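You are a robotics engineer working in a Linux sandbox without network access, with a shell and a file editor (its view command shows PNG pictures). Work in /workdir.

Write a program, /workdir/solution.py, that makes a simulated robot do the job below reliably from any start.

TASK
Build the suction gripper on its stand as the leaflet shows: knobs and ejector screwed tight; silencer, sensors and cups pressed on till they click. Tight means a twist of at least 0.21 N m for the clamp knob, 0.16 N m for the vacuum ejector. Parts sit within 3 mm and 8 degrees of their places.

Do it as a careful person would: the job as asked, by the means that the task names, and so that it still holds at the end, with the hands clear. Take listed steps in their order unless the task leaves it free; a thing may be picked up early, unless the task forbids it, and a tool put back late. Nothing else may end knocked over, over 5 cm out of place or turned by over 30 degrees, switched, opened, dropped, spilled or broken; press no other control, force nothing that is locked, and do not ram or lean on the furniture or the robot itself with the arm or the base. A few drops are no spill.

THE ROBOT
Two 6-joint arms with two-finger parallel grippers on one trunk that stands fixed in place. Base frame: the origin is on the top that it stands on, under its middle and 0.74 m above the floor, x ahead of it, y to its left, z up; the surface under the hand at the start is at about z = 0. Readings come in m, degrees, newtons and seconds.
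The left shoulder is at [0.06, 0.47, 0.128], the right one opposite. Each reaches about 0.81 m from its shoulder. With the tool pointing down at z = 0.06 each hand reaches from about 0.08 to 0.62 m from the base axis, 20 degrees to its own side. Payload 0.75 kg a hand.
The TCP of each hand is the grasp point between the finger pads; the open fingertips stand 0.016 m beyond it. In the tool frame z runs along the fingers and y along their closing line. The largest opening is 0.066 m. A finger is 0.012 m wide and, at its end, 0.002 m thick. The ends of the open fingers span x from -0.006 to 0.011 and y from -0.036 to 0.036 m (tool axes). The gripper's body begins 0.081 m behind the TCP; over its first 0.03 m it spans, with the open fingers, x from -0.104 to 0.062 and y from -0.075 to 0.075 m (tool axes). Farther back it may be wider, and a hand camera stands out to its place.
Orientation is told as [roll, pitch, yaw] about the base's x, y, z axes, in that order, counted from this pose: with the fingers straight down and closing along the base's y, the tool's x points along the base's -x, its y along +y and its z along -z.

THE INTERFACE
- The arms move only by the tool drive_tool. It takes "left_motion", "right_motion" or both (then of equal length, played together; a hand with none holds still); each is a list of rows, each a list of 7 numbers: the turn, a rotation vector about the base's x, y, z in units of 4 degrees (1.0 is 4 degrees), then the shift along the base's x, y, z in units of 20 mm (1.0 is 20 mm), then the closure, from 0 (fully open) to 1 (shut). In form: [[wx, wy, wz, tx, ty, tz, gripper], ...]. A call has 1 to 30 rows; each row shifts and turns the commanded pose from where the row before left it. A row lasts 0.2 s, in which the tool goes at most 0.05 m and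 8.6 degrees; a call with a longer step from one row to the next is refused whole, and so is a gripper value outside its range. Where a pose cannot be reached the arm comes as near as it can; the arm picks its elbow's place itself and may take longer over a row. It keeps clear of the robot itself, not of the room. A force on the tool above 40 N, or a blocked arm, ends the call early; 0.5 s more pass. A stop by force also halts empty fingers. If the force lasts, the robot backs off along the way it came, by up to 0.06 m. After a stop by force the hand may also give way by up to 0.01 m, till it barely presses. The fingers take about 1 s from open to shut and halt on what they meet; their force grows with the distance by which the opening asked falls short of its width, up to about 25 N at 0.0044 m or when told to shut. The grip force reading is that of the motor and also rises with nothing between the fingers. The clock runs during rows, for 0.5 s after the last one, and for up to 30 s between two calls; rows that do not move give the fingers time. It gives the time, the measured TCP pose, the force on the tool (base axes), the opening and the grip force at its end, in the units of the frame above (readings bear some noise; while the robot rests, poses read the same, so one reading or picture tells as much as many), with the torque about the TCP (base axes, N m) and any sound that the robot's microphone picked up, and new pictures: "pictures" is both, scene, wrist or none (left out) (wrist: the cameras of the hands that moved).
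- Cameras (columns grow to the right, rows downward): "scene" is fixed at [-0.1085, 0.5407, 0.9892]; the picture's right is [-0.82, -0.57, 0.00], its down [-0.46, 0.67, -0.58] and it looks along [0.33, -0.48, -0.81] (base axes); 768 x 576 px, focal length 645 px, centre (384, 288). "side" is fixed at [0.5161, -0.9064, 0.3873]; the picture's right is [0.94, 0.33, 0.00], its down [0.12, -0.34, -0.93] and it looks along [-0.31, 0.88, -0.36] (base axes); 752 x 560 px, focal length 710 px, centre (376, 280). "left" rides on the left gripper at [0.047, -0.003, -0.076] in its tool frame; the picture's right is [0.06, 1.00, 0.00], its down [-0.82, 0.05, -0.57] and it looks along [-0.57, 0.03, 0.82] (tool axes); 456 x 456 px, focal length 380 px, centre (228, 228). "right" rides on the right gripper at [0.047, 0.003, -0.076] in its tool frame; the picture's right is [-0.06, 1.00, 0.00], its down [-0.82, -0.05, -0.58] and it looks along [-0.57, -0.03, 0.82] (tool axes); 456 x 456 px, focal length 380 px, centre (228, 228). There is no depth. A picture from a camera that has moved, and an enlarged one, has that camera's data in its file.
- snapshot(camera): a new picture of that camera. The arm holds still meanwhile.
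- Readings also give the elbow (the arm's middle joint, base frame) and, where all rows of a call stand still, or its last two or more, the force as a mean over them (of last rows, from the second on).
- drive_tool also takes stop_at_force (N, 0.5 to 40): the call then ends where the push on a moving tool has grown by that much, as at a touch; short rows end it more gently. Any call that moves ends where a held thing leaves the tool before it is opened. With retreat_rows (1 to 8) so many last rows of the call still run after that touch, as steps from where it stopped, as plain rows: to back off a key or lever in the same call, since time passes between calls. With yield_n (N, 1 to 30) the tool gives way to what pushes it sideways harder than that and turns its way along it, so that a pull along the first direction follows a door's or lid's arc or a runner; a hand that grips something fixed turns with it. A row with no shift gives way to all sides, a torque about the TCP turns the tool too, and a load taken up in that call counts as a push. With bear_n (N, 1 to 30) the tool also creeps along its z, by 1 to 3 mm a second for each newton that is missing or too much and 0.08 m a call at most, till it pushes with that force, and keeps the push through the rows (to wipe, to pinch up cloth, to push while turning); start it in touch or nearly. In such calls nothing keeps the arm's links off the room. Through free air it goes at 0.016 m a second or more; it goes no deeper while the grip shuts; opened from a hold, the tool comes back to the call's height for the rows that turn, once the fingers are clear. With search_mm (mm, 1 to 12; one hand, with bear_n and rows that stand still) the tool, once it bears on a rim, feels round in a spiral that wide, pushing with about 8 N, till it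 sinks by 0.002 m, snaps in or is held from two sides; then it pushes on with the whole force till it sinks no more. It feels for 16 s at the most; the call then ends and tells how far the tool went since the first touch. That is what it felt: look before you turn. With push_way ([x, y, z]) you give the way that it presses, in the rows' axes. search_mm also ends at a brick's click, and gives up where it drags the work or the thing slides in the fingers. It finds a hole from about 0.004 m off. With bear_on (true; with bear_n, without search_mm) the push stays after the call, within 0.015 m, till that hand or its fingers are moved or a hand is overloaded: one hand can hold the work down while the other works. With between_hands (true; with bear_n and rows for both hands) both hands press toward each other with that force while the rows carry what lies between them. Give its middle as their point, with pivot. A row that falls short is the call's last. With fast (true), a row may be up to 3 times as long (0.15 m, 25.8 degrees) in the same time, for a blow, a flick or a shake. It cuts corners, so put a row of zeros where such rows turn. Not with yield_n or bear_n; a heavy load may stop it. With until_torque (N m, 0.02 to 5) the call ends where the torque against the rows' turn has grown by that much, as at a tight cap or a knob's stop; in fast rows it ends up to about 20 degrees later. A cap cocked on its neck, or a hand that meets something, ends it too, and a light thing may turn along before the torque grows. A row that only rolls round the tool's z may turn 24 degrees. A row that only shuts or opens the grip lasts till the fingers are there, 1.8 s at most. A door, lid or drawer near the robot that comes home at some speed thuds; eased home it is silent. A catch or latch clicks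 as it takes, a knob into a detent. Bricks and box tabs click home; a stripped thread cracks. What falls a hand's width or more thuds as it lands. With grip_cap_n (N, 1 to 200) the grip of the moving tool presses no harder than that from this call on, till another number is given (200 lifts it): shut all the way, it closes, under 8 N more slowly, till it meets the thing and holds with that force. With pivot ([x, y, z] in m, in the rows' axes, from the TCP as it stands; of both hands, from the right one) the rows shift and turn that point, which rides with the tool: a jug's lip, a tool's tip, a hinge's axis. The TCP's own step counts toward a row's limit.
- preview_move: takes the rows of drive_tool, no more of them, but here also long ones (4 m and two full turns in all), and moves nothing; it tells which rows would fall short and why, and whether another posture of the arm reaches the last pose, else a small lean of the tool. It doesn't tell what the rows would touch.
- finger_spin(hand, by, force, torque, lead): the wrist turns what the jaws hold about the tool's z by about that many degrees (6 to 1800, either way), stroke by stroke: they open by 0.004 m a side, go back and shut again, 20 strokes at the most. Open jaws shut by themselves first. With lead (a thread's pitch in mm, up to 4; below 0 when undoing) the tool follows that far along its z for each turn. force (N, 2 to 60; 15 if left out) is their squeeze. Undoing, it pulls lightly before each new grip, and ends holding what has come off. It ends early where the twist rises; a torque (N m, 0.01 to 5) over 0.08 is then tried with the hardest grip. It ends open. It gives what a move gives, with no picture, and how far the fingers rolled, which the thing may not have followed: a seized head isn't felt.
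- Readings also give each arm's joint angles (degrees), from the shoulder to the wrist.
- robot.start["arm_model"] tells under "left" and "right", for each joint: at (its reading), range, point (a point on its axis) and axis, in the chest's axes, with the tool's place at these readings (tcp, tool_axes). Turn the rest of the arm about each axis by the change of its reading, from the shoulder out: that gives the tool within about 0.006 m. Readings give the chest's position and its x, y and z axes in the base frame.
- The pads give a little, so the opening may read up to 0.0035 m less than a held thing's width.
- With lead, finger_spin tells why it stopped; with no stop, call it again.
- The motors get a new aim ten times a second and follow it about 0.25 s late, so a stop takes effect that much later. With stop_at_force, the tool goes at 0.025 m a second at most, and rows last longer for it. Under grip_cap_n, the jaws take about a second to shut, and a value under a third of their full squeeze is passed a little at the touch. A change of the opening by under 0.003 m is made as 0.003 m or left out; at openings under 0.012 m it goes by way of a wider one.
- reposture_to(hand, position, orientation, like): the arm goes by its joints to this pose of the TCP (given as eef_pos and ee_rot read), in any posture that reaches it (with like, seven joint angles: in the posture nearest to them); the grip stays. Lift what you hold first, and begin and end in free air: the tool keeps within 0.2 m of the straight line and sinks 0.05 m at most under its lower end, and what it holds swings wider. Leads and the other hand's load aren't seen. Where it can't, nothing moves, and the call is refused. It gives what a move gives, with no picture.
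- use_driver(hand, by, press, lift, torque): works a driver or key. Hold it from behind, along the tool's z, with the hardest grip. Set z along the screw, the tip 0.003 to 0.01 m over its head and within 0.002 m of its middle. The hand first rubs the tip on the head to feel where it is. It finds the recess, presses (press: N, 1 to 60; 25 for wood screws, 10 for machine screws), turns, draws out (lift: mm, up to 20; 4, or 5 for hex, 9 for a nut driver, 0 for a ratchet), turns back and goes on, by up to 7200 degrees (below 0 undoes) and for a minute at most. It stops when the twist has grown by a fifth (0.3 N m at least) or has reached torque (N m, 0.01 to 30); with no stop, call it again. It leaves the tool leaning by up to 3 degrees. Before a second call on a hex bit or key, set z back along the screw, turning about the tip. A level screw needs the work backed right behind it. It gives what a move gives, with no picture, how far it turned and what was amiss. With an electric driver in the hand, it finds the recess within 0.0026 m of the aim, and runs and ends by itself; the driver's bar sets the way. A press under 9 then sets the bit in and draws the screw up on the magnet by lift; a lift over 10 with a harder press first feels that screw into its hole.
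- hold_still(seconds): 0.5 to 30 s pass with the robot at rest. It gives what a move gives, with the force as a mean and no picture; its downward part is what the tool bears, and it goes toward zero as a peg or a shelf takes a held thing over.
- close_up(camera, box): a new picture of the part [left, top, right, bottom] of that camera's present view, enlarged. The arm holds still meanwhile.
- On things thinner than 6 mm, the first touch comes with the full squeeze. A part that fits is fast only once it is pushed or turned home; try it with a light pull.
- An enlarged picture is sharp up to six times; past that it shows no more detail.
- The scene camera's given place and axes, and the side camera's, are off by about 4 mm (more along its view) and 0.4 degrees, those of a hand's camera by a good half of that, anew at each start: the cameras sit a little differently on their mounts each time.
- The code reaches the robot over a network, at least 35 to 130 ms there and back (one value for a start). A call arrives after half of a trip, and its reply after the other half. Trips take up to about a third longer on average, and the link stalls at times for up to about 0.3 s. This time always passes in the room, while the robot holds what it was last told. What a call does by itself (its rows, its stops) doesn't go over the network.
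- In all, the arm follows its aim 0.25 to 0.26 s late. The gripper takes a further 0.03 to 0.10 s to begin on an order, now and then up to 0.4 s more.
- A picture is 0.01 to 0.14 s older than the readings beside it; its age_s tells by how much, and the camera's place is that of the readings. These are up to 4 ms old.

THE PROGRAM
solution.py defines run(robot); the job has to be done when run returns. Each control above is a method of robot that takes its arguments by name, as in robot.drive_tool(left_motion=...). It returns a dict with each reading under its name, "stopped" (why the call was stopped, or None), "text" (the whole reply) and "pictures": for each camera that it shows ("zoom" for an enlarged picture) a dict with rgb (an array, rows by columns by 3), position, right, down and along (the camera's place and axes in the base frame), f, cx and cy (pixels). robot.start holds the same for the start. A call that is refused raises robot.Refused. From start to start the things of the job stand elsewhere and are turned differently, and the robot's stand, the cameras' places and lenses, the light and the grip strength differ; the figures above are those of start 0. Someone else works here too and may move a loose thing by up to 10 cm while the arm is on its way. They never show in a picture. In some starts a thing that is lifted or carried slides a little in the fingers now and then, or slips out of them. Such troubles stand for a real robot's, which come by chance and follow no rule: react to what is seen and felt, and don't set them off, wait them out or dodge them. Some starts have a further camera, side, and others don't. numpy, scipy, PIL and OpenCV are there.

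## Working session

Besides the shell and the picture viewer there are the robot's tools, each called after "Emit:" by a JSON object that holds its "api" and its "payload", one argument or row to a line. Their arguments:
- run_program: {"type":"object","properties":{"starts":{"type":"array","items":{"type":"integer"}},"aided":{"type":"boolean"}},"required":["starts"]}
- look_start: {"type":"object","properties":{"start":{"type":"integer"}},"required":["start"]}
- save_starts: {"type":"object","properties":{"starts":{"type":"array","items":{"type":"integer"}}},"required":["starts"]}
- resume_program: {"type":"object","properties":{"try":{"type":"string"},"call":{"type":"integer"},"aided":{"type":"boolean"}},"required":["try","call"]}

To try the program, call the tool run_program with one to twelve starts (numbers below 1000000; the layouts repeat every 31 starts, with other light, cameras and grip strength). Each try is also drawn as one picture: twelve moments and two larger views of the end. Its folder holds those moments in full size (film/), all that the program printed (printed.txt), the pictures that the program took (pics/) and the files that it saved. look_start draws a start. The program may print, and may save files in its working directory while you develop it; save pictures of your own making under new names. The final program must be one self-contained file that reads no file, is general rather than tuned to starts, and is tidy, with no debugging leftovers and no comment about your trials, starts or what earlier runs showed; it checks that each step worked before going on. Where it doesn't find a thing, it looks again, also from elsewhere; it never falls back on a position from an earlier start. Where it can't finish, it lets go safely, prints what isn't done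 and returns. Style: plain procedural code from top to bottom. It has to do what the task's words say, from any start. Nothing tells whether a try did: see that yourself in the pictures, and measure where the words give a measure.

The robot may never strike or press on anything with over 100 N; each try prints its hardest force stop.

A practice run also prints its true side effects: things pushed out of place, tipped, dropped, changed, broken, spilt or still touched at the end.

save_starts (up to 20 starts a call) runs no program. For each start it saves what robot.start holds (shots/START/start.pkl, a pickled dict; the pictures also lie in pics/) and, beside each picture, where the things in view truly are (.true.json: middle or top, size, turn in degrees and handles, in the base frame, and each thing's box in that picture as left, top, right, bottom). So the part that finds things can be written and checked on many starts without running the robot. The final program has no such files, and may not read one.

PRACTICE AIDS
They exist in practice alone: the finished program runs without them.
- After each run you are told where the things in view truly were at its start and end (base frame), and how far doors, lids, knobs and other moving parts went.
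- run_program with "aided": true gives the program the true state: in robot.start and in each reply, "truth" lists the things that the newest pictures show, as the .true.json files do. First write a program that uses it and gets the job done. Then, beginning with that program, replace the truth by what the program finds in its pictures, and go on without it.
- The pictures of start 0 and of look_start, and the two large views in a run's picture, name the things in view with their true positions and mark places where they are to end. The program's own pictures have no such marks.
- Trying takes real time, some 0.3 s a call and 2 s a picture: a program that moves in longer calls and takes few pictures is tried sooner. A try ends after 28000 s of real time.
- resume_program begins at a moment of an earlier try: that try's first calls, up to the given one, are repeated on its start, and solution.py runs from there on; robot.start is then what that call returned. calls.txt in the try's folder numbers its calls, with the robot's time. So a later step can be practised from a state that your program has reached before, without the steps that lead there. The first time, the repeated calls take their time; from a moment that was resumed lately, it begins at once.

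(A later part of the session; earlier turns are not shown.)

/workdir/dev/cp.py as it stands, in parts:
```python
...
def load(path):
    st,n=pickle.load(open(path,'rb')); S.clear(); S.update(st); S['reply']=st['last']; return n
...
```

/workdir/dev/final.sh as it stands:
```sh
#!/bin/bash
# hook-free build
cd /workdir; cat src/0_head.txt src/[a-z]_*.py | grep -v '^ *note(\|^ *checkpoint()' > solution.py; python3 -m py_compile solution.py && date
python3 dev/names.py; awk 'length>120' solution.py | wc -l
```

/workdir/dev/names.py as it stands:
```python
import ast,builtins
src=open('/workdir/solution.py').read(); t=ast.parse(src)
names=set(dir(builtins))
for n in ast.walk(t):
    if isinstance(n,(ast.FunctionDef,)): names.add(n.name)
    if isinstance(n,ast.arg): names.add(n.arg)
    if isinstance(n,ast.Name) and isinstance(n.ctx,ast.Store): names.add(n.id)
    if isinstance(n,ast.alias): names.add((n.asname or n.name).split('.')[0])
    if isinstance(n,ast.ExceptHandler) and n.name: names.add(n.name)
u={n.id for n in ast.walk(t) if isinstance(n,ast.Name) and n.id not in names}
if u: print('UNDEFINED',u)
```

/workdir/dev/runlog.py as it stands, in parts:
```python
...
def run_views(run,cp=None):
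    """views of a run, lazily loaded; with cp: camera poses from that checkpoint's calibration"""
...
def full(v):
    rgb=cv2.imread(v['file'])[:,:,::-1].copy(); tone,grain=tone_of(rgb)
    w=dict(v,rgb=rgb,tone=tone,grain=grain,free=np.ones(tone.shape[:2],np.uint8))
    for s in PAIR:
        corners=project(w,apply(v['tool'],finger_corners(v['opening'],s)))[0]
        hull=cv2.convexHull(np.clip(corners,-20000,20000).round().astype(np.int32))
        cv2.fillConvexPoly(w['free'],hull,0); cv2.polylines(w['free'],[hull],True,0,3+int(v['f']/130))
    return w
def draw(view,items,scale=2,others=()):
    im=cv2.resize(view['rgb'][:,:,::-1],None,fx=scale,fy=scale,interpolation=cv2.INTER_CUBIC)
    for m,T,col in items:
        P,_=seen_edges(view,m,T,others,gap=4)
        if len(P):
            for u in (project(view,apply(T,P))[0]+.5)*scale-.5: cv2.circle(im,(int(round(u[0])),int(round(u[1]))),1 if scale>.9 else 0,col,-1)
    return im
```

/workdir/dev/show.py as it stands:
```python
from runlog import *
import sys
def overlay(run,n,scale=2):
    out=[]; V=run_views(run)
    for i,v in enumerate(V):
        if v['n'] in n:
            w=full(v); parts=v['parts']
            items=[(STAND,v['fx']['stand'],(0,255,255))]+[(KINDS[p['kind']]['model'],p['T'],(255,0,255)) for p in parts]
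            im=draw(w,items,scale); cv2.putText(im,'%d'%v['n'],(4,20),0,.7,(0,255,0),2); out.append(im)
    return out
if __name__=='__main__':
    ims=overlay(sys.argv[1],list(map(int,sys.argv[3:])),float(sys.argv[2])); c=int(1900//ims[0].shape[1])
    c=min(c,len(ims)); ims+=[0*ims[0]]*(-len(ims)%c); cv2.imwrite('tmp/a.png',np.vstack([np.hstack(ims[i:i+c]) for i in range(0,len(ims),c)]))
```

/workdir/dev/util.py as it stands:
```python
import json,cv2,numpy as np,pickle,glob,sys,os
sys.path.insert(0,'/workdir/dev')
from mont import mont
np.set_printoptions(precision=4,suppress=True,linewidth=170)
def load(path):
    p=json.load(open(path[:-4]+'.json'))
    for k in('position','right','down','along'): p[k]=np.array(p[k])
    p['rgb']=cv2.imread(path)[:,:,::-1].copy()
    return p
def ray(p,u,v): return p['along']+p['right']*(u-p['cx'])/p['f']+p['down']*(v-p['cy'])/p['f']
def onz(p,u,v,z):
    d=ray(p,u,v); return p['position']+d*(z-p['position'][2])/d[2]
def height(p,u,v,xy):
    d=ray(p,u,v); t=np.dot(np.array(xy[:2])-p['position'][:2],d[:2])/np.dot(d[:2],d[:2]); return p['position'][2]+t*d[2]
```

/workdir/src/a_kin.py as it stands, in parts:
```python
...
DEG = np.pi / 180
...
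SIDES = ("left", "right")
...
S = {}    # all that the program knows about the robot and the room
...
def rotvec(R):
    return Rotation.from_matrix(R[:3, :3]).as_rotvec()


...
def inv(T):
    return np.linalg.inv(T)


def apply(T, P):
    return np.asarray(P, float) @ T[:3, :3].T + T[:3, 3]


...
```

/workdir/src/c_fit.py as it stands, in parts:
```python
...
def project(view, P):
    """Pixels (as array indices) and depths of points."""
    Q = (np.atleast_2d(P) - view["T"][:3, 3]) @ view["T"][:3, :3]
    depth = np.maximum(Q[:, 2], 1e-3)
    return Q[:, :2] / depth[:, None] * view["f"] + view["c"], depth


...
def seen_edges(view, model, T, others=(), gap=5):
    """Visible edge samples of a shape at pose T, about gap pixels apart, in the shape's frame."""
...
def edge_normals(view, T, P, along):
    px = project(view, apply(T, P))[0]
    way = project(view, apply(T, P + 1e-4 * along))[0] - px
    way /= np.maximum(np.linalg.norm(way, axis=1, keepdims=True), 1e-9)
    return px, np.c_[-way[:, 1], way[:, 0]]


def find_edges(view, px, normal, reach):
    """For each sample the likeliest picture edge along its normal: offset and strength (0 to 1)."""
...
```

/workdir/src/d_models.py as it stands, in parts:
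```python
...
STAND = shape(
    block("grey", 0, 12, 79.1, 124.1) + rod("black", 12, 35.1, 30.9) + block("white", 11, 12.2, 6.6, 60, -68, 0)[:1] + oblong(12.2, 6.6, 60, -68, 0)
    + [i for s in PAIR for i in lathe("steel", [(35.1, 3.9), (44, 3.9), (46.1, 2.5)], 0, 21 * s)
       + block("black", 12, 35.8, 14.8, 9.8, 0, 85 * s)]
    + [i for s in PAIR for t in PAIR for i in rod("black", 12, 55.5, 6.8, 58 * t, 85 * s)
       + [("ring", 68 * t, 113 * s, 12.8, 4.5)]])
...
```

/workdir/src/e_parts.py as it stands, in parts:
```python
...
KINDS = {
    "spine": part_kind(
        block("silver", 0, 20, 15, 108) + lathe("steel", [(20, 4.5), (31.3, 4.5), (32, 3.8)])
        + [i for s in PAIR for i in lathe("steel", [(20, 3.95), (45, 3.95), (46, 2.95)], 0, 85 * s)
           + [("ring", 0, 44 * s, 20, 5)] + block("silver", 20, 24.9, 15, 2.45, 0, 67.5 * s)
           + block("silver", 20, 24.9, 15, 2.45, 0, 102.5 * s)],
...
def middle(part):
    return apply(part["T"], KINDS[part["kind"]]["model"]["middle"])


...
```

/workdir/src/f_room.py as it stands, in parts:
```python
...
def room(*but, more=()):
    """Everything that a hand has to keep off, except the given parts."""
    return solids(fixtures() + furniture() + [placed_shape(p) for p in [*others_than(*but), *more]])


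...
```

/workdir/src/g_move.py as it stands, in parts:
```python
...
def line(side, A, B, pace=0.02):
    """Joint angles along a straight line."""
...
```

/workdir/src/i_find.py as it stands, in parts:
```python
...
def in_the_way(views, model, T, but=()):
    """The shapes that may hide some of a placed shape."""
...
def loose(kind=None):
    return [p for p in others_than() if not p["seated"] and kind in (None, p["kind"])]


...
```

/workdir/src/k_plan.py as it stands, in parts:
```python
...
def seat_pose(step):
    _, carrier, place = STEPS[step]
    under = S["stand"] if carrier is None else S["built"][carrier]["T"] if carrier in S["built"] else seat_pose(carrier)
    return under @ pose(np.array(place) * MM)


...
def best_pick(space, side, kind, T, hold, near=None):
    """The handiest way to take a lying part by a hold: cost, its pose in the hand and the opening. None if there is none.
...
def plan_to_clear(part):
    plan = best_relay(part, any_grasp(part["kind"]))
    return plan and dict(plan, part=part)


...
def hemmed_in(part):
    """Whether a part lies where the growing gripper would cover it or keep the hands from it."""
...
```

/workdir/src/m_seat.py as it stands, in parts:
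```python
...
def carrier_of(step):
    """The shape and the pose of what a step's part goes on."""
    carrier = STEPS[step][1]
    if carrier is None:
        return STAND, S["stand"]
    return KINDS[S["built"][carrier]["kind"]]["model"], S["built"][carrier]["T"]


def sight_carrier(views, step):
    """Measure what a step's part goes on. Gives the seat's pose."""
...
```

```bash
cd /workdir; cp -r src src_bak_026; sed -n '/STEP 6 /,$p' runs/026_start164/notes.txt | grep -v checkpoint | cut -c1-150 | awk 'NR<45 || NR%6==0' | head -75; grep "part silencer" runs/026_start164/notes.txt
```

```text
 408  726.2 === STEP 6 silencer cpu 29.905 MB 120
 408  726.2 TROUBLE no hand can take the silencer
 522 1129.0 TROUBLE no silencer is to be found
 640 1531.7 TROUBLE no silencer is to be found
 758 1938.7 TROUBLE no silencer is to be found
 861 2301.9 CAPPED
 861 2301.9 Traceback (most recent call last):
  File "solution.py", line 2651, in run
    try: _run(robot)
         ~~~~^^^^^^^
  File "solution.py", line 2582, in run
    attempt(build_all, done)
    ~~~~~~~^^^^^^^^^^^^^^^^^
  File "solution.py", line 2551, in attempt
    return action(*arguments)
  File "solution.py", line 2571, in build_all
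    if step not in done and attempt(build, step):
                            ~~~~~~~^^^^^^^^^^^^^
  File "solution.py", line 2551, in attempt
    return action(*arguments)
  File "solution.py", line 2640, in build
    ok=_build(step)
  File "solution.py", line 2531, in build
    view = work_on(step, mends)
  File "solution.py", line 2515, in work_on
    return put_on(fetch(step), step)
                  ~~~~~^^^^^^
  File "solution.py", line 2465, in fetch
    hunt(kind)
    ~~~~^^^^^^
  File "solution.py", line 2425, in hunt
    search(SIDES, lambda: loose(kind), far)
    ~~~~~~^^^^^^^^^^^^^^^^^^^^^^^^^^^^^^^^^
  File "solution.py", line 1555, in search
    take_in(view_from(side, T))
            ~~~~~~~~~^^^^^^^^^
  File "solution.py", line 1150, in view_from
    return hand_view(side, travel(side, T, rest=1, pictures="wrist")["pictures"][side])
                           ~~~~~~^^^^^^^^^^^^^^^^^^^^^^^^^^^^^^^^^^^
  File "solution.py", line 870, in travel
    return follow(side, route(side, goal, room()), **options)
  File "solution.py", line 2613, in follow
    r=_follow(side,path,rest,**o)
  File "solution.py", line 750, in follow
  File "solution.py", line 2598, in call
  34  110.2 part silencer [329.06, -97.4, 20.63] 89.698 0.85
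```

```bash
cd /workdir; sed -n '/STEP 0 /,/STEP 1 /p' runs/026_start164/notes.txt | grep -v checkpoint | cut -c1-150 | head -40; ls runs/026_start164/cp_* | head -5; python3 dev/show.py runs/026_start164 1.0 34 36 37 38 40; python3 - <<'E'
import sys; sys.path.insert(0,'dev')
from runlog import *
for v in run_views('runs/026_start164'):
    if v['n']<75: 
        px=project(v,np.array([.329,-.097,.02]))[0][0]
        if (px>20).all() and (px<436).all(): print(v['n'],px.round(),round(v['f']),end='; ')
E
```

```text
  34  110.2 === STEP 0 spine cpu 12.985 MB 120
  34  110.2 plan sensor right -90 0.005 11.78 [0.177, -0.137, 0.008]
  37  119.0 examine sensor [253.38, -211.94, 8.38] 89.643 merit 0.918 agree 0.864 moved [0.02, 0.39, 0.88]
  39  121.8 closer 0.845 [0.13, 0.18, -0.22] (np.float64(0.9523809523809523), np.float64(1.0))
  44  126.4 grasp miss [0.13, -0.68, 0.46] [0.9, 1.0, 2.8]
  45  128.4 gripped 51.9 33.2 [0.13, -0.68, 0.36]
  46  129.8 feel sensor agree 0.899 shift [0.14, -0.12, -0.17] turn [0.0, 0.08, -0.01]
  47  133.4 feel sensor agree 0.837 shift [-0.05, -0.11, 0.13] turn [-0.41, -0.04, -0.01]
  50  136.6 down [0.25, -0.2, -0.42] [-0.4, 0.4, 14.2]
  52  139.8 plan spring right 0 0.009 4.87 [0.13, -0.16, 0.0]
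  54  149.6 examine spring [292.88, 44.89, 27.11] 0.547 merit 0.753 agree 0.645 moved [0.7, -0.35, 2.21]
  56  153.0 closer 0.711 [0.05, -0.09, -0.03] (np.float64(1.0), np.float64(0.96875))
  63  159.9 grasp miss [0.91, 0.71, 2.61] [2.3, 5.0, 0.4]
  64  161.3 gripped 16.2 33.7 [1.01, 0.71, 2.61]
  65  162.8 feel spring agree 0.67 shift [0.53, -0.1, 0.18] turn [0.29, -0.9, -0.0]
  66  168.0 feel spring agree 0.736 shift [-0.0, -0.02, -0.41] turn [0.15, 0.11, -0.0]
  69  171.5 down [-0.38, -0.7, -1.62] [-0.4, -2.3, 14.6]
  71  174.8 plan spine left -15 0.008 1.84 False
  73  182.7 examine spine [128.23, 298.89, 24.04] 0.241 merit 0.9 agree 0.886 moved [-0.52, -1.26, 0.96]
  75  185.6 closer 0.844 [0.31, 0.17, -0.44] (np.float64(0.65), np.float64(0.7948717948717948))
  78  188.7 grasp miss [-0.02, 0.21, -0.32] [0.7, -2.0, 2.5]
  79  189.9 gripped 29.6 33.2 [0.1, -0.01, -0.22]
  80  191.8 STOPPED drive_tool stopped in row 4 (left hand): the held thing left the tool; the commanded pose is now the measured one
  80  191.8 TROUBLE the spine slipped out of the hand
  81  195.4 plan spine left 15 0.008 1.87 False
  83  204.3 examine spine [130.31, 300.07, 24.13] 0.352 merit 0.943 agree 0.902 moved [0.71, -0.0, 0.2]
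  85  207.6 closer 0.76 [0.23, 0.03, -0.16] (np.float64(0.6333333333333333), np.float64(0.7105263157894737))
  90  212.6 grasp miss [0.05, -0.7, 0.26] [-0.9, -0.8, 2.5]
  91  214.0 gripped 29.6 33.2 [-0.88, -0.83, -0.03]
  92  215.4 feel spine agree 0.733 shift [-0.91, 0.12, -0.03] turn [-0.22, 0.22, -0.01]
  94  224.6 feel spine agree 0.701 shift [-0.27, 0.09, 0.02] turn [-0.01, -0.07, 0.08]
  94  224.6 seat 0.983 120 [-0.27, -0.58, -0.09] [0.14, -0.03, 0.05]
  96  227.1 feel spine agree 0.697 shift [-0.1, 0.09, -0.01] turn [0.04, 0.08, 0.08]
  96  227.1 seat 0.985 105 [-0.24, -0.62, 0.02] [0.14, -0.02, -0.05]
  97  228.0 at 4.0 [-0.73, -0.31, 11.98] 0.037 -1.5
  98  228.8 at 2.8 [0.33, 0.25, 11.51] 0.178 -1.7
  99  229.8 lower 7.0 [-0.41, -0.08, 9.02] [0.9, -0.9, -1.3]
 100  230.8 lower 3.5 [-0.1, 0.2, 3.82] [-0.4, 0.2, -1.0]
 101  231.9 lower 0.0 [0.1, 0.21, 0.31] [-0.2, 0.3, -0.3]
 102  231.9 feel spine agree 0.71 shift [0.09, 0.09, -0.01] turn [0.15, -0.07, 0.11]
runs/026_start164/cp_104.pkl
runs/026_start164/cp_128.pkl
runs/026_start164/cp_170.pkl
runs/026_start164/cp_245.pkl
runs/026_start164/cp_325.pkl
4 [205.  79.] 380; 5 [219.  97.] 380; 6 [213. 124.] 380; 7 [206. 110.] 380; 8 [219.  92.] 380; 9 [245.  85.] 380; 10 [254.  95.] 380; 11 [259.  91.] 380; 17 [223. 379.] 380; 23 [228.  75.] 380; 25 [167. 198.] 380; 26 [81. 35.] 380; 27 [63. 53.] 380; 28 [56. 90.] 380; 29 [145. 177.] 380; 30 [249. 219.] 380; 31 [341. 162.] 380; 32 [316. 222.] 380; 36 [ 58. 315.] 380; 46 [ 22. 354.] 380; 47 [213. 418.] 380; 52 [215. 358.] 380; 
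```

View /workdir/tmp/a.png

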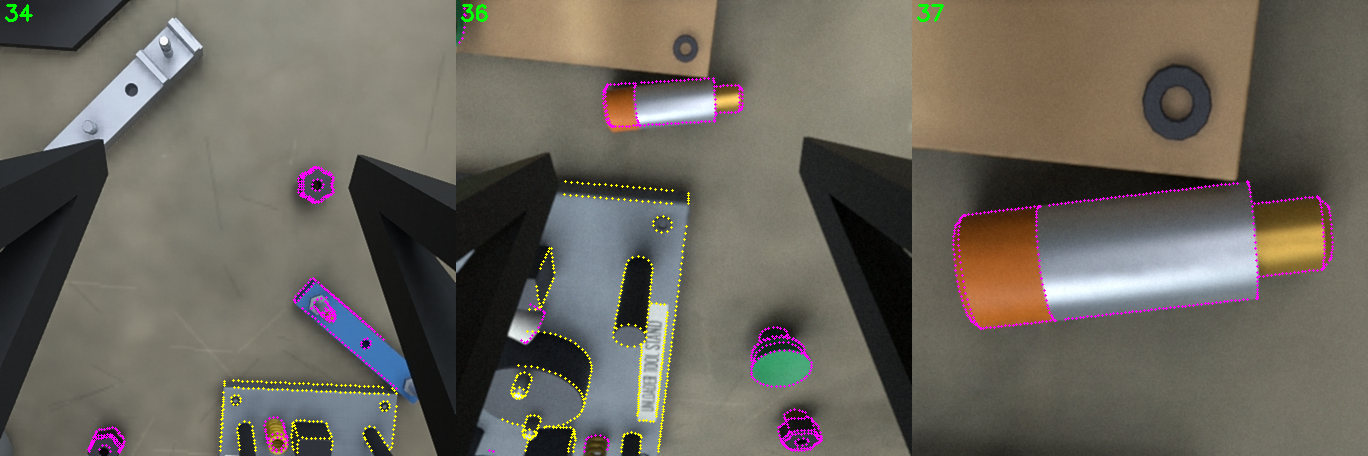

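```bash
cd /workdir/dev; cat > s1.py <<'E'
from runlog import *
import runlog
def note(*a): pass
r='/workdir/runs/026_start164'
S.update(pickle.load(open(r+'/cp_34.pkl','rb'))[0])
p=loose('silencer')[0]; L=inv(S['stand'])@p['T']; print('ends',(apply(L,[0,0,0])*1000).round(1),(apply(L,[0,0,.024])*1000).round(1),'hole' in p, hemmed_in(p))
ims=[]
for v in run_views(r,r+'/cp_34.pkl'):
    if v['n'] in (6,9,11,30,31):
        w=full(v); im=draw(w,[(STAND,S['stand'],(0,255,255)),(KINDS['silencer']['model'],p['T'],(255,0,255))],3)
        u,vv=(project(w,middle(p))[0][0]*3).astype(int); u=np.clip(u,185,1368-185); vv=np.clip(vv,185,1368-185); ims.append(im[vv-185:vv+185,u-185:u+185])
cv2.imwrite('../tmp/a.png',np.hstack(ims))
for S['leeway'] in (0,.0015,.003,.0045):
    out=[]
    for side in SIDES:
        for hold in KINDS['silencer']['holds']+KINDS['silencer']['spare']:
            b=best_pick(room(),side,'silencer',p['T'],hold)
            if b: out.append((round(b[0],1),side[0],round(hold[0]/DEG),hold[1],hold[2],round(hold[3]),round(b[2]*1000)))
    pl=plan_to_clear(p); print(S['leeway'],sorted(out)[:5],pl and pl['cost'])
E
python3 s1.py
```

```text
ends [ -3.7 -45.2  20.6] [ 15.5 -59.6  20.7] True True
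0 [] None
0.0015 [(np.float64(2.3), 'r', -90, 0.012, 0.006, 2, 30), (np.float64(2.4), 'r', 90, 0.018000000000000002, 0.004, 0, 24), (np.float64(2.5), 'r', 90, 0.014, 0.0035, 0, 24)] 11.067505961693204
0.003 [(np.float64(1.4), 'r', -90, 0.012, 0.006, 2, 30), (np.float64(1.6), 'r', 90, 0.014, 0.0035, 0, 24), (np.float64(1.6), 'r', 90, 0.018000000000000002, 0.004, 0, 24), (np.float64(3.1), 'r', -90, 0.014, 0.0035, 0, 24), (np.float64(4.6), 'l', -120, 0.018000000000000002, 0.004, 0, 33)] 10.169125458067956
0.0045 [(np.float64(1.1), 'r', -90, 0.012, 0.006, 2, 30), (np.float64(1.2), 'r', 90, 0.014, 0.0035, 0, 24), (np.float64(1.2), 'r', 90, 0.018000000000000002, 0.004, 0, 24), (np.float64(1.8), 'r', -90, 0.014, 0.0035, 0, 24), (np.float64(2.0), 'l', -120, 0.018000000000000002, 0.004, 0, 33)] -23.704790410100262
```

View /workdir/tmp/a.png

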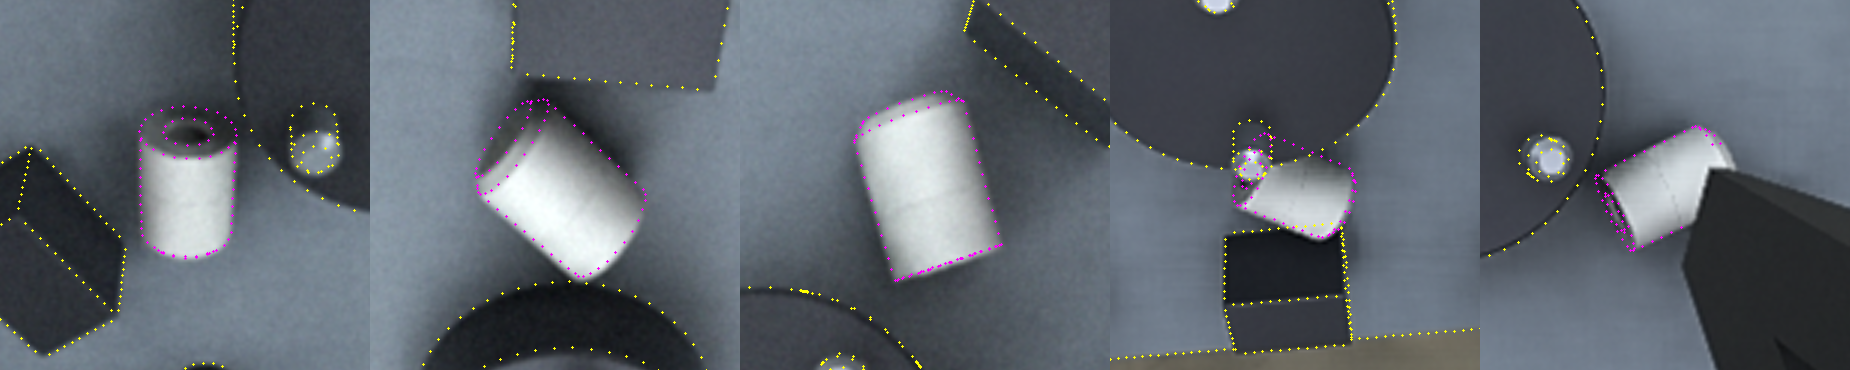

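```bash
cd /workdir; sed -n '/STEP 13 /,$p' runs/026_start176/notes.txt | grep -v "checkpoint\| at \| lower \|closer\|grasp miss" | cut -c1-125 | head -90
```

```text
 693 1093.5 === STEP 13 cup cpu 46.142 MB 120
 693 1093.5 plan cup right 15 0.009 1.79 False
 695 1096.8 examine cup [48.08, -239.25, 11.94] 0.311 merit 0.749 agree 0.992 moved [-0.5, -0.03, -0.04]
 702 1105.3 gripped 21.3 32.9 [0.47, -0.4, 0.29]
 703 1106.7 feel cup agree 0.996 shift [0.06, -0.13, -0.27] turn [-0.02, -0.02, -0.94]
 706 1114.7 feel cup agree 0.983 shift [0.14, -0.13, -0.36] turn [0.0, 0.43, -1.26]
 706 1114.7 seat 0.854 86 [-0.94, 0.98, -0.01] [-0.2, 0.04, 0.33]
 709 1117.3 feel cup agree 0.98 shift [0.09, -0.12, -0.11] turn [-0.04, 0.34, -1.37]
 709 1117.3 seat 0.666 68 [-1.1, -0.01, -0.01] [-0.11, 0.04, -0.01]
 714 1121.3 feel cup agree 0.983 shift [0.03, -0.11, -0.02] turn [-0.06, 0.07, -1.49]
 714 1121.3 seat 0.721 70 [-0.95, 0.12, -0.01] [-0.13, 0.04, -0.12]
 718 1130.2 wobbled [-0.4, 0.76, 7.51]
 721 1132.2 feel cup agree 0.966 shift [0.08, -0.01, -0.09] turn [0.06, -0.56, -1.93]
 721 1132.2 seat 0.68 71 [-0.44, 0.25, -0.01] [-0.09, 0.01, -0.13]
 725 1141.1 wobbled [1.01, 1.64, 7.6]
 728 1143.5 feel cup agree 0.987 shift [0.02, -0.08, -0.22] turn [0.06, -0.7, -2.12]
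 728 1143.5 seat 0.734 64 [-0.78, 0.02, -0.01] [-0.13, 0.04, 0.1]
 732 1152.4 wobbled [3.95, -1.12, 7.86]
 735 1154.8 feel cup agree 0.988 shift [0.07, -0.06, -0.05] turn [0.09, -0.04, -2.43]
 735 1154.8 seat 0.883 63 [-1.13, 0.27, -0.01] [-0.17, 0.05, 0.19]
 739 1163.7 wobbled [-2.84, 2.34, -0.1]
 741 1163.7 feel cup agree 0.982 shift [0.03, -0.05, -0.08] turn [0.11, -0.18, -2.59]
 741 1163.7 seat 0.478 54 [-1.63, 0.52, -0.01] [-0.02, 0.04, 0.08]
 741 1163.7 seen 4 2.267 -0.007 0.969 0.021
 744 1167.2 measure cup 0.081 0.125 [0.33, -0.46, -3.62] [1.24, 0.89, 0.0]
 746 1172.1 measure cup 0.203 0.0 [-0.84, -0.07, 5.88] [-1.53, 0.38, 0.0]
 748 1174.7 measure cup 0.149 0.0 [0.65, -0.23, 2.57] [-3.44, -0.25, -0.0]
 748 1174.7 GONE
 748 1174.7 plan cup right 15 0.009 1.79 False
 750 1178.5 examine cup [374.24, -259.19, 25.78] 0.147 merit 0.748 agree 0.989 moved [-0.28, -0.33, -0.11]
 759 1188.8 gripped 21.9 32.7 [0.12, -0.32, -1.36]
 760 1190.2 feel cup agree 0.89 shift [-0.54, -0.14, 0.3] turn [-0.14, -0.17, -0.45]
 762 1196.1 feel cup agree 0.851 shift [-0.53, -0.19, 0.35] turn [-0.11, -2.51, -1.29]
 762 1196.1 seat 0.621 78 [-0.79, 0.5, -0.01] [-0.08, 0.02, 0.22]
 765 1198.4 feel cup agree 0.905 shift [-0.43, -0.25, 0.56] turn [0.05, -2.31, -2.02]
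 765 1198.4 seat 0.757 43 [0.0, 0.06, -0.0] [-0.06, 0.0, 0.03]
 770 1208.0 wobbled [3.57, -1.57, 5.96]
 773 1210.1 feel cup agree 0.927 shift [-0.27, -0.28, 0.03] turn [0.34, -2.86, -2.2]
 773 1210.1 seat 0.998 39 [-0.01, -0.52, -0.0] [0.0, -0.0, -0.27]
 779 1221.0 wobbled [5.07, -2.64, 5.58]
 782 1223.2 feel cup agree 0.961 shift [-0.21, -0.19, -0.32] turn [-0.29, -3.48, 0.05]
 782 1223.2 seat 0 0 [0.0, -0.0, 0.0] [0.0, 0.0, 0.0]
 788 1233.5 wobbled [1.93, 1.63, 5.86]
 791 1235.5 feel cup agree 0.674 shift [-0.06, -0.19, -0.65] turn [-0.33, -3.24, 0.32]
 791 1235.5 seat 0 0 [0.0, -0.0, 0.0] [0.0, 0.0, 0.0]
 796 1245.3 wobbled [2.53, 1.34, 6.3]
 800 1248.1 feel cup agree 0.954 shift [0.35, -0.14, -0.94] turn [-0.53, 0.48, 0.49]
 800 1248.1 seat 0 0 [0.0, -0.0, 0.0] [0.0, 0.0, 0.0]
 808 1254.3 feel cup agree 0.949 shift [-0.08, -0.12, 0.01] turn [-0.59, -0.34, 0.55]
 808 1254.3 seat 0 0 [0.0, -0.0, 0.0] [0.0, 0.0, 0.0]
 808 1254.3 seen 4 2.965 0.788 0.26 0.022
 811 1257.7 measure cup 0.895 1.0 [3.46, -2.95, 1.46] [-4.35, 11.17, 0.72]
 814 1267.7 measure cup 0.532 1.0 [2.11, -1.24, 4.93] [3.01, 6.45, -2.02]
 819 1273.4 touch left 0 [-0.4, 0.48, 0.19] [7.5, -8.9, 0.7]
 820 1275.2 press 12 [-0.82, 1.38, 1.6] [-1.47, 1.56, -5.63] 0
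 821 1277.0 press 16 [1.49, -2.16, 5.94] [-1.27, 1.69, -8.04] 0
 822 1278.7 press 0 [-0.15, 0.21, -2.35] [-0.61, 0.61, -3.42] 0
 825 1281.1 measure cup 0.205 1.0 [0.22, -0.74, 3.76] [1.88, 1.11, 0.0]
 827 1286.2 measure cup 0.119 0.824 [-0.68, 0.46, 1.16] [0.41, 0.25, 0.01]
 829 1290.2 measure cup 0.907 1.0 [1.25, -4.17, 1.42] [-11.14, 20.6, -1.35]
 832 1300.7 measure cup 0.96 1.0 [-0.98, -5.51, 2.81] [-17.87, 24.96, -5.46]
 838 1309.4 gripped 22.2 33.0 [-0.01, -1.1, -0.58]
 841 1312.4 feel cup agree 0.504 shift [0.64, -0.07, 0.63] turn [-0.14, -2.6, 0.5]
 841 1312.4 seat 0.737 73 [-1.04, 0.61, -0.01] [-0.1, 0.04, 0.29]
 844 1314.9 feel cup agree 0.527 shift [-0.21, 0.01, 0.12] turn [-0.16, -1.23, 0.98]
 844 1314.9 seat 0.917 36 [-0.0, -0.18, -0.0] [-0.05, 0.0, -0.07]
 850 1325.4 wobbled [-0.82, 2.46, 0.28]
 853 1326.2 feel cup agree 0.81 shift [-0.72, -0.23, 1.21] turn [-0.57, 0.8, 2.66]
 853 1326.2 seat 0.752 32 [0.0, 0.27, -0.0] [-0.03, 0.0, -0.02]
 853 1326.2 seen 0 2.035 -1.195 1.258 0.022
 854 1327.6 SOUND drive_tool heard thud
 856 1329.4 measure cup 0.21 0.375 [-0.45, -0.74, 5.01] [2.14, -1.08, -0.0]
 858 1334.7 measure cup 0.198 0.0 [-0.3, 0.26, 5.42] [1.87, -1.57, -0.0]
 860 1337.2 measure cup 0.174 0.0 [-0.37, 0.64, 0.72] [-0.26, 2.05, -0.0]
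 860 1337.2 GONE
 860 1337.2 plan cup right 15 0.009 1.79 False
 862 1340.7 examine cup [149.83, -158.95, 11.82] 0.284 merit 0.749 agree 0.992 moved [-0.22, -0.24, 0.22]
 868 1348.0 gripped 21.3 33.1 [0.05, -0.08, 0.24]
 869 1349.3 feel cup agree 0.994 shift [-0.53, -0.17, -0.2] turn [-0.15, 0.44, 0.78]
 872 1357.0 feel cup agree 0.579 shift [0.19, -0.12, 0.3] turn [-0.06, 1.94, 0.73]
 872 1357.0 seat 0.514 100 [-1.77, 0.3, -0.01] [-0.1, 0.04, 0.06]
 875 1359.9 feel cup agree 0.95 shift [-0.24, -0.18, -0.46] turn [-0.15, -2.28, 0.87]
 875 1359.9 seat 0.28 110 [-1.27, 0.59, -0.01] [-0.0, 0.03, -0.08]
 880 1362.4 feel cup agree 0.688 shift [0.04, -0.08, -1.27] turn [-0.04, -1.42, 0.66]
 880 1362.4 seat 0.337 62 [-0.6, 0.16, -0.01] [-0.02, 0.01, 0.02]
 880 1362.4 seen 0 1.987 2.423 1.189 0.021
 883 1366.0 measure cup 0.569 1.0 [4.07, -0.47, 2.73] [-3.8, 5.49, -1.38]
 886 1375.1 measure cup 0.838 1.0 [4.46, -0.95, -0.19] [-4.32, 7.11, 1.45]
 892 1381.7 touch left 0 [-0.11, -0.25, -0.17] [6.2, -9.0, 3.9]
 893 1383.5 press 12 [0.6, 0.1, 5.17] [1.54, 2.45, -3.31] 0
```

```bash
cd /workdir; python3 dev/show.py runs/026_start176 0.83 705 706 709 735 741 742 743 744 810 811; python3 - <<'E'
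import sys; sys.path.insert(0,'dev')
from runlog import *
for n in sorted(int(f.split('_')[-1][:-4]) for f in glob.glob('runs/026_start176/cp_*.pkl')):
    st=pickle.load(open('runs/026_start176/cp_%d.pkl'%n,'rb'))[0]
    if 1 in st['built'] and n<900: print(n,[((st['built'][k]['T'][:2,3]-st['stand'][:2,3])*1000).round(1).tolist()+[round(rotvec(st['built'][k]['T'])[2]/DEG,1)] for k in (0,1,2) if k in st['built']],(st['stand'][:2,3]*1000).round(1),round(rotvec(st['stand'])[2]/DEG,2))
E
```

```text
129 [[-0.5, -0.4, np.float64(-0.4)], [0.8, 84.0, np.float64(-0.1)]] [324.7 -41.2] 0.04
154 [[-0.6, -0.4, np.float64(-0.7)], [0.5, 84.6, np.float64(-1.4)]] [324.7 -41.2] 0.04
194 [[0.1, 0.0, np.float64(-0.6)], [0.5, 84.6, np.float64(-1.4)], [-0.7, -85.0, np.float64(-0.3)]] [324.7 -41.2] 0.04
270 [[0.1, 0.4, np.float64(-0.5)], [0.5, 84.6, np.float64(-1.4)], [-0.7, -85.0, np.float64(-0.3)]] [324.7 -41.2] 0.04
362 [[-0.2, 0.2, np.float64(-0.8)], [0.5, 84.6, np.float64(-1.4)], [-0.7, -85.0, np.float64(-0.3)]] [324.7 -41.2] 0.04
431 [[-0.2, 0.8, np.float64(-0.9)], [0.5, 84.6, np.float64(-1.4)], [-0.7, -85.0, np.float64(-0.3)]] [324.7 -41.2] 0.04
456 [[-0.2, 0.8, np.float64(-0.9)], [0.5, 84.6, np.float64(-1.4)], [-0.7, -85.0, np.float64(-0.3)]] [324.7 -41.2] 0.04
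470 [[-0.2, 0.8, np.float64(-0.9)], [0.5, 84.6, np.float64(-1.4)], [-0.7, -85.0, np.float64(-0.3)]] [324.7 -41.2] 0.04
497 [[-0.2, -0.5, np.float64(-0.5)], [0.5, 84.6, np.float64(-1.4)], [-0.7, -85.0, np.float64(-0.3)]] [324.7 -41.2] 0.04
514 [[-0.2, -0.5, np.float64(-0.5)], [0.5, 84.6, np.float64(-1.4)], [-0.7, -85.0, np.float64(-0.3)]] [324.7 -41.2] 0.04
555 [[-0.2, -0.3, np.float64(-1.0)], [0.5, 84.6, np.float64(-1.4)], [-0.7, -85.0, np.float64(-0.3)]] [324.7 -41.2] 0.04
571 [[-0.2, -0.3, np.float64(-1.0)], [0.5, 84.6, np.float64(-1.4)], [-0.7, -85.0, np.float64(-0.3)]] [324.7 -41.2] 0.04
603 [[-0.2, -0.3, np.float64(-1.0)], [1.1, 85.0, np.float64(-2.0)], [-0.7, -85.0, np.float64(-0.3)]] [324.7 -41.2] 0.04
638 [[-0.2, -0.3, np.float64(-1.0)], [0.4, 84.4, np.float64(-1.3)], [-0.7, -85.0, np.float64(-0.3)]] [324.7 -41.2] 0.04
667 [[-0.2, -0.3, np.float64(-1.0)], [0.4, 84.4, np.float64(-1.3)], [0.4, -85.4, np.float64(0.6)]] [324.7 -41.2] 0.04
693 [[-0.2, -0.3, np.float64(-1.0)], [0.4, 84.4, np.float64(-1.3)], [1.0, -84.5, np.float64(0.0)]] [324.7 -41.2] 0.04
748 [[-0.2, -0.3, np.float64(-1.0)], [-5.1, 85.0, np.float64(-0.9)], [1.0, -84.5, np.float64(0.0)]] [324.7 -41.2] 0.04
811 [[-0.2, -0.3, np.float64(-1.0)], [-5.9, 85.0, np.float64(-1.0)], [1.0, -84.5, np.float64(0.0)]] [324.7 -41.2] 0.04
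829 [[-0.2, -0.3, np.float64(-1.0)], [-5.9, 85.0, np.float64(-1.0)], [1.0, -84.5, np.float64(0.0)]] [324.7 -41.2] 0.04
860 [[-0.2, -0.3, np.float64(-1.0)], [-7.0, 85.3, np.float64(-0.8)], [1.0, -84.5, np.float64(0.0)]] [324.7 -41.2] 0.04
883 [[-0.2, -0.3, np.float64(-1.0)], [-7.0, 85.3, np.float64(-0.8)], [1.0, -84.5, np.float64(0.0)]] [324.7 -41.2] 0.04
```

View /workdir/tmp/a.png

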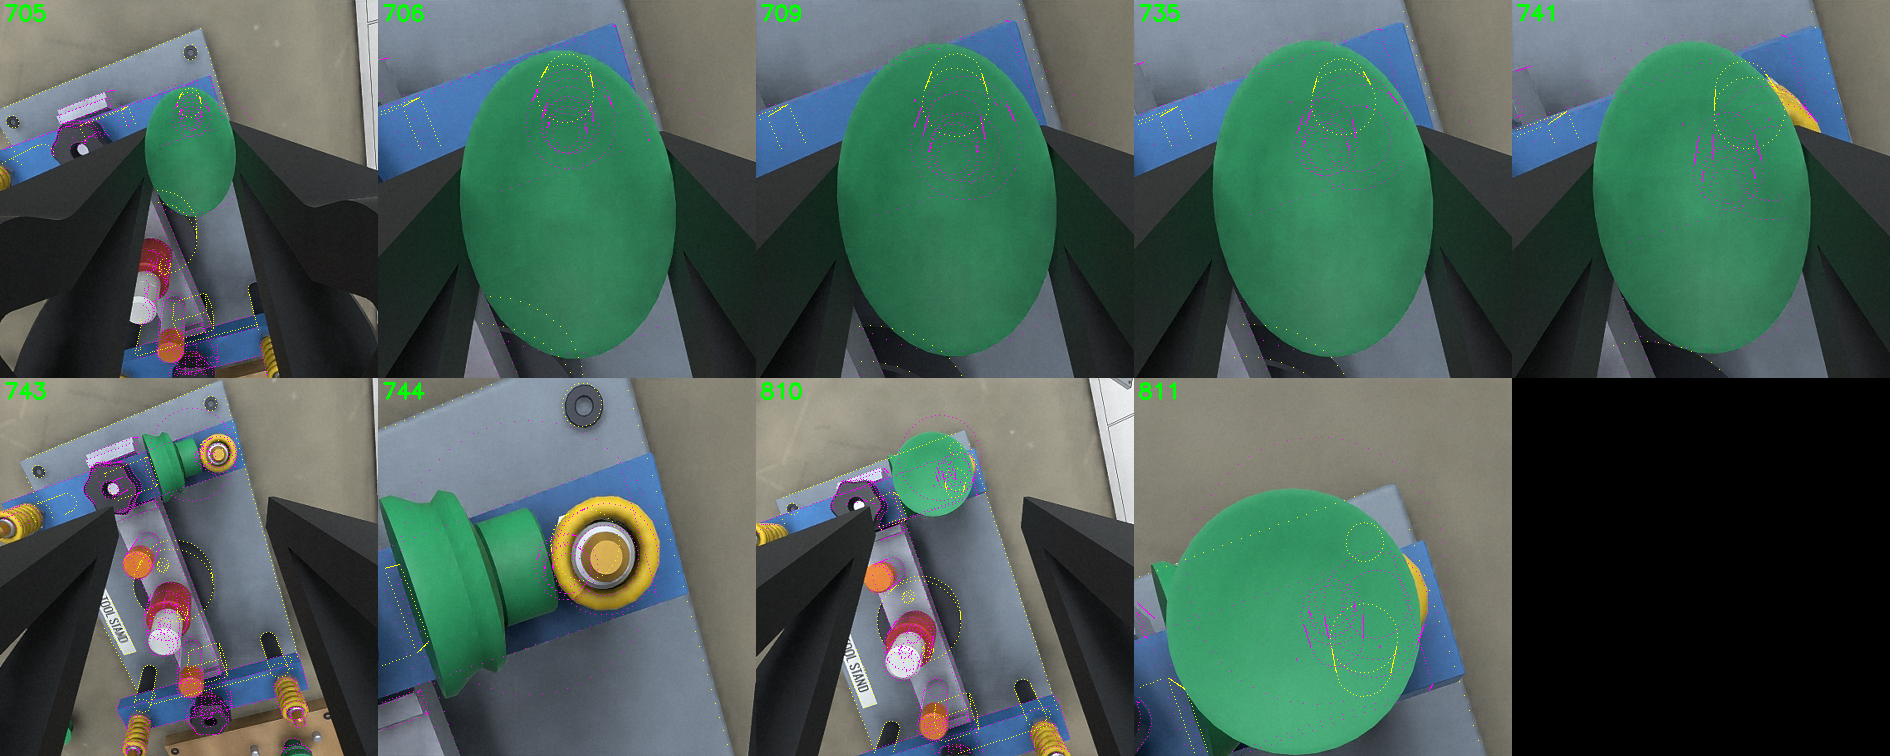

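```bash
cd /workdir/dev; cat > s2.py <<'E'
from runlog import *
import runlog,sys
def note(*a): print(*[np.round(x,2).tolist() if isinstance(x,(np.ndarray,float)) else x for x in a])
runlog.note=note
r='/workdir/runs/'+sys.argv[1]; step=int(sys.argv[2]); V=run_views(r); ims=[]
for n in map(int,sys.argv[3:]):
    cps=sorted(glob.glob(r+'/cp_*.pkl'),key=lambda f:int(f.split('_')[-1][:-4]))
    S.update(pickle.load(open([c for c in cps if int(c.split('_')[-1][:-4])<=n][-1],'rb'))[0])
    views=[full(v) for v in V if v['n']<=n][-2:]; old=S['built']
    S['parts']=views[1]['parts']
    S['built']={k:min([p for p in S['parts'] if p['kind']==b['kind']],key=lambda p:np.linalg.norm(p['T'][:3,3]-b['T'][:3,3])) for k,b in old.items()}
    model,T=carrier_of(step); things=[t for t in in_the_way(views,model,T) if t[1] is not T]
    sight_carrier(views,step)
    for v in views:
        im=cv2.resize(v['rgb'][:,:,::-1],None,fx=1.6,fy=1.6,interpolation=cv2.INTER_CUBIC)
        P,al=seen_edges(v,model,T,things); px,nr=edge_normals(v,T,P,al); off,st=find_edges(v,px,nr,5)
        for p,nn,o,s in zip(px,nr,off,st):
            cv2.line(im,tuple(((p+.5)*1.6).astype(int).tolist()),tuple(((p+o*nn+.5)*1.6).astype(int).tolist()),(0,0,255) if s>.2 else (0,255,255),1); cv2.circle(im,tuple(((p+.5)*1.6).astype(int).tolist()),1,(255,0,255),-1)
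        ims.append(im[:460,:620] if v['f']<400 else im[:460,110:])
cv2.imwrite('../tmp/a.png',np.hstack(ims[:3]))
E
python3 s2.py 026_start176 13 706 709
```

```text
seat 0.85 86 [-0.93, 0.98, -0.01] [-0.2, 0.04, 0.33]
seat 0.69 68 [-1.11, -0.0, -0.01] [-0.11, 0.04, -0.0]
```

View /workdir/tmp/a.png

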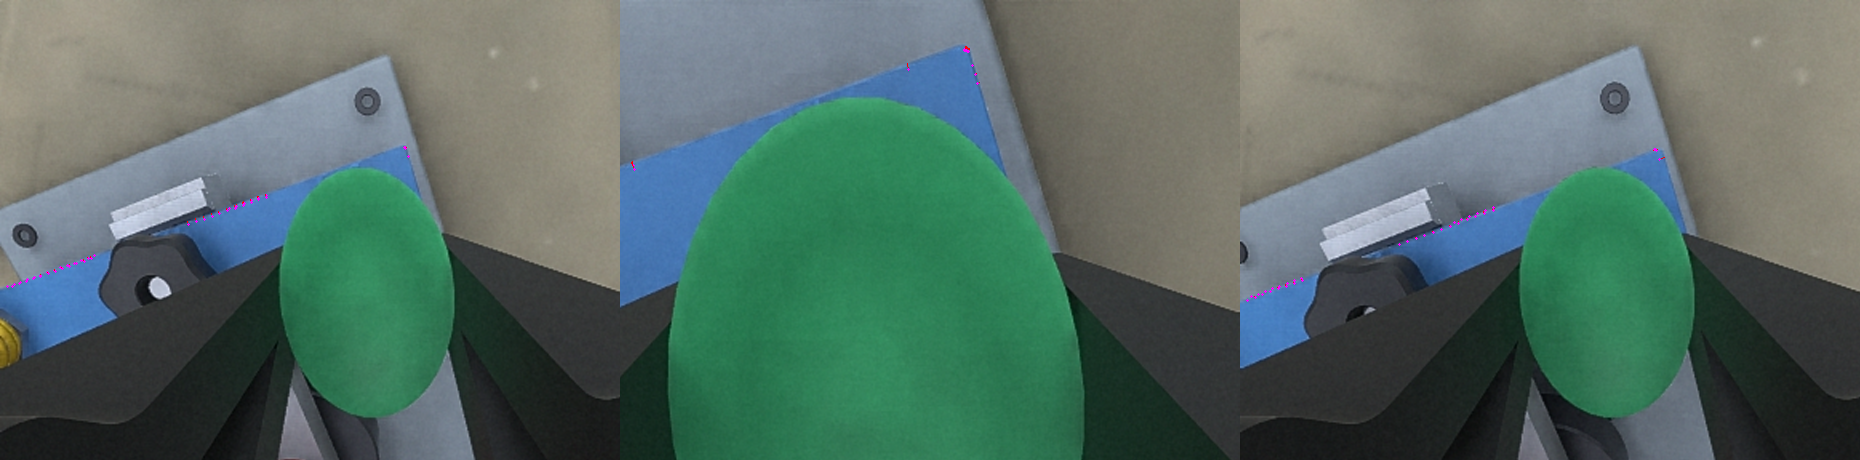

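```bash
cd /workdir; grep -n "def outline" -A32 src/b_shape.py; cat > dev/s3.py <<'E'
# replay all seat sightings of runs (springs, cups); each from the nominal carrier; prints scatter of the seat against the final truth
from runlog import *
import runlog,sys,re
runlog.note=lambda *a:None
if os.environ.get('PATCH'): exec(open(os.environ['PATCH']).read(),runlog.__dict__)
out=[]
for r in sys.argv[1:]:
    r='/workdir/runs/'+r; V=run_views(r); L=open(r+'/notes.txt').read().split('\n'); step=None
    cps=sorted(glob.glob(r+'/cp_*.pkl'),key=lambda f:int(f.split('_')[-1][:-4])); last=None
    for l in L:
        w=l.split()
        if '=== STEP' in l:
            step=int(w[4]); S.update(pickle.load(open(r+'/cp_%s.pkl'%w[0],'rb'))[0]); old=S['built']; first={k:b['T'].copy() for k,b in old.items()}; seq=[]; out.append((r[-3:],step,seq))
        if len(w)>2 and w[2]=='seat' and step>=9 and len(seq)<6:
            n=int(w[0]); views=[full(v) for v in V if v['n']<=n][-2:] if 0 else [full(v) for v in [v for v in V if v['n']<=n][-2:]]
            S['parts']=views[1]['parts']
            S['built']={k:min([p for p in S['parts'] if p['kind']==b['kind']],key=lambda p:np.linalg.norm(p['T'][:3,3]-b['T'][:3,3])) for k,b in old.items()}
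            for k in S['built']: S['built'][k]['T']=first[k].copy()
            nominal=seat_pose(step); seat=runlog.sight_carrier(views,step)
            seq.append((apply(inv(nominal),seat[:3,3])[:2]*1000))
pickle.dump(out,open('/workdir/tmp/s3_%s.pkl'%os.environ.get('TAG','a'),'wb'))
A=np.array([p for _,st,seq in out if st>=9 for p in seq]); D=np.array([p-np.mean(seq,0) for _,st,seq in out if st>=9 and len(seq)>1 for p in seq])
print('n',len(A),'rms',A.std(0).round(2),'p95',np.percentile(abs(A),95,axis=0).round(2),'max',abs(A).max(0).round(2),'scatter',D.std(0).round(2))
for r,st,seq in out:
    if st>=9 and len(seq) and abs(np.array(seq)).max()>1.3: print(r,st,np.round(seq,1).tolist())
E
cd dev; time python3 s3.py 026_start176 026_start158 026_start161 026_start178 026_start183 026_start185
```

```text
60:def outline(model, eye, step):
61-    """Points and tangents on all edges and contours of a shape, as seen from the eye."""
62-    x, y, z0, z1, r0, r1 = model["cone"].T
63-    dx, dy = eye[0] - x, eye[1] - y
64-    graze = (r0 + (r1 - r0) * (eye[2] - z0) / (z1 - z0)) / np.maximum(np.hypot(dx, dy), 1e-9)
65-    lines = [model["line"]]
66-    for sign in (1, -1):
67-        a = np.arctan2(dy, dx) + sign * np.arccos(np.clip(graze, -1, 1))
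68-        c, s = np.cos(a), np.sin(a)
69-        lines.append(np.c_[x + r0 * c, y + r0 * s, z0, x + r1 * c, y + r1 * s, z1][abs(graze) < 0.98])
70-    lines = np.vstack(lines)
71-    span = lines[:, 3:] - lines[:, :3]
72-    e, s = spread(np.linalg.norm(span, axis=1), step, 1)
73-    ring, a = spread(2 * np.pi * model["ring"][:, 3], step, 8)
74-    ring, a = model["ring"][ring], 2 * np.pi * a
75-    P = np.vstack([lines[e, :3] + (0.04 + 0.92 * s)[:, None] * span[e],
76-                   ring[:, :3] + ring[:, 3:] * np.c_[np.cos(a), np.sin(a), 0 * a]])
77-    T = np.vstack([span[e], np.c_[-np.sin(a), np.cos(a), 0 * a]])
78-    return P, T / np.linalg.norm(T, axis=1, keepdims=True)
79-
80-
81-def slab(origin, way, low, high):
82-    with np.errstate(divide="ignore", invalid="ignore"):
83-        a, b = (low - origin) / way, (high - origin) / way
84-    return np.minimum(a, b), np.maximum(a, b)
85-
86-
87-def hidden(model, eye, P, grow=-0.1 * MM):
88-    """Which points the shape hides from the eye."""
89-    D = (P - eye).astype(np.float32)
90-    dx, dy, dz = D[:, :1], D[:, 1:2], D[:, 2:] + np.float32(1e-9)
91-    out = np.zeros(len(P), bool)
92-    if len(model["cone"]):
n 155 rms [0.72 0.67] p95 [1.64 1.33] max [2.86 1.85] scatter [0.27 0.26]
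176 12 [[0.5, 0.5], [0.3, 0.9], [0.6, 1.3]]
158 9 [[-1.1, 1.5], [-1.2, 1.3], [-0.3, 0.3]]
158 11 [[0.3, 1.9], [0.2, 1.4], [0.3, 1.3]]
158 15 [[0.0, -0.0], [1.1, 0.9], [0.8, 0.5], [1.6, 1.1]]
158 16 [[0.0, -1.0], [0.0, -1.1], [0.0, -1.8]]
178 9 [[1.9, -0.7], [2.0, -0.5], [0.8, 0.0]]
178 11 [[-0.8, -1.0], [-0.4, -1.4], [0.5, -0.4]]
178 14 [[0.0, 0.0], [-0.0, -1.3], [0.2, -1.2], [-0.3, -1.4]]
183 13 [[-1.8, 0.9], [-1.9, 0.6], [-2.9, 1.3]]
185 9 [[1.2, -0.7], [1.4, -0.6], [1.1, -0.5]]
185 13 [[-1.7, 1.3], [-1.7, 1.0], [-2.1, 1.3]]
real	0m14.850s
user	0m13.842s
sys	0m0.276s
```

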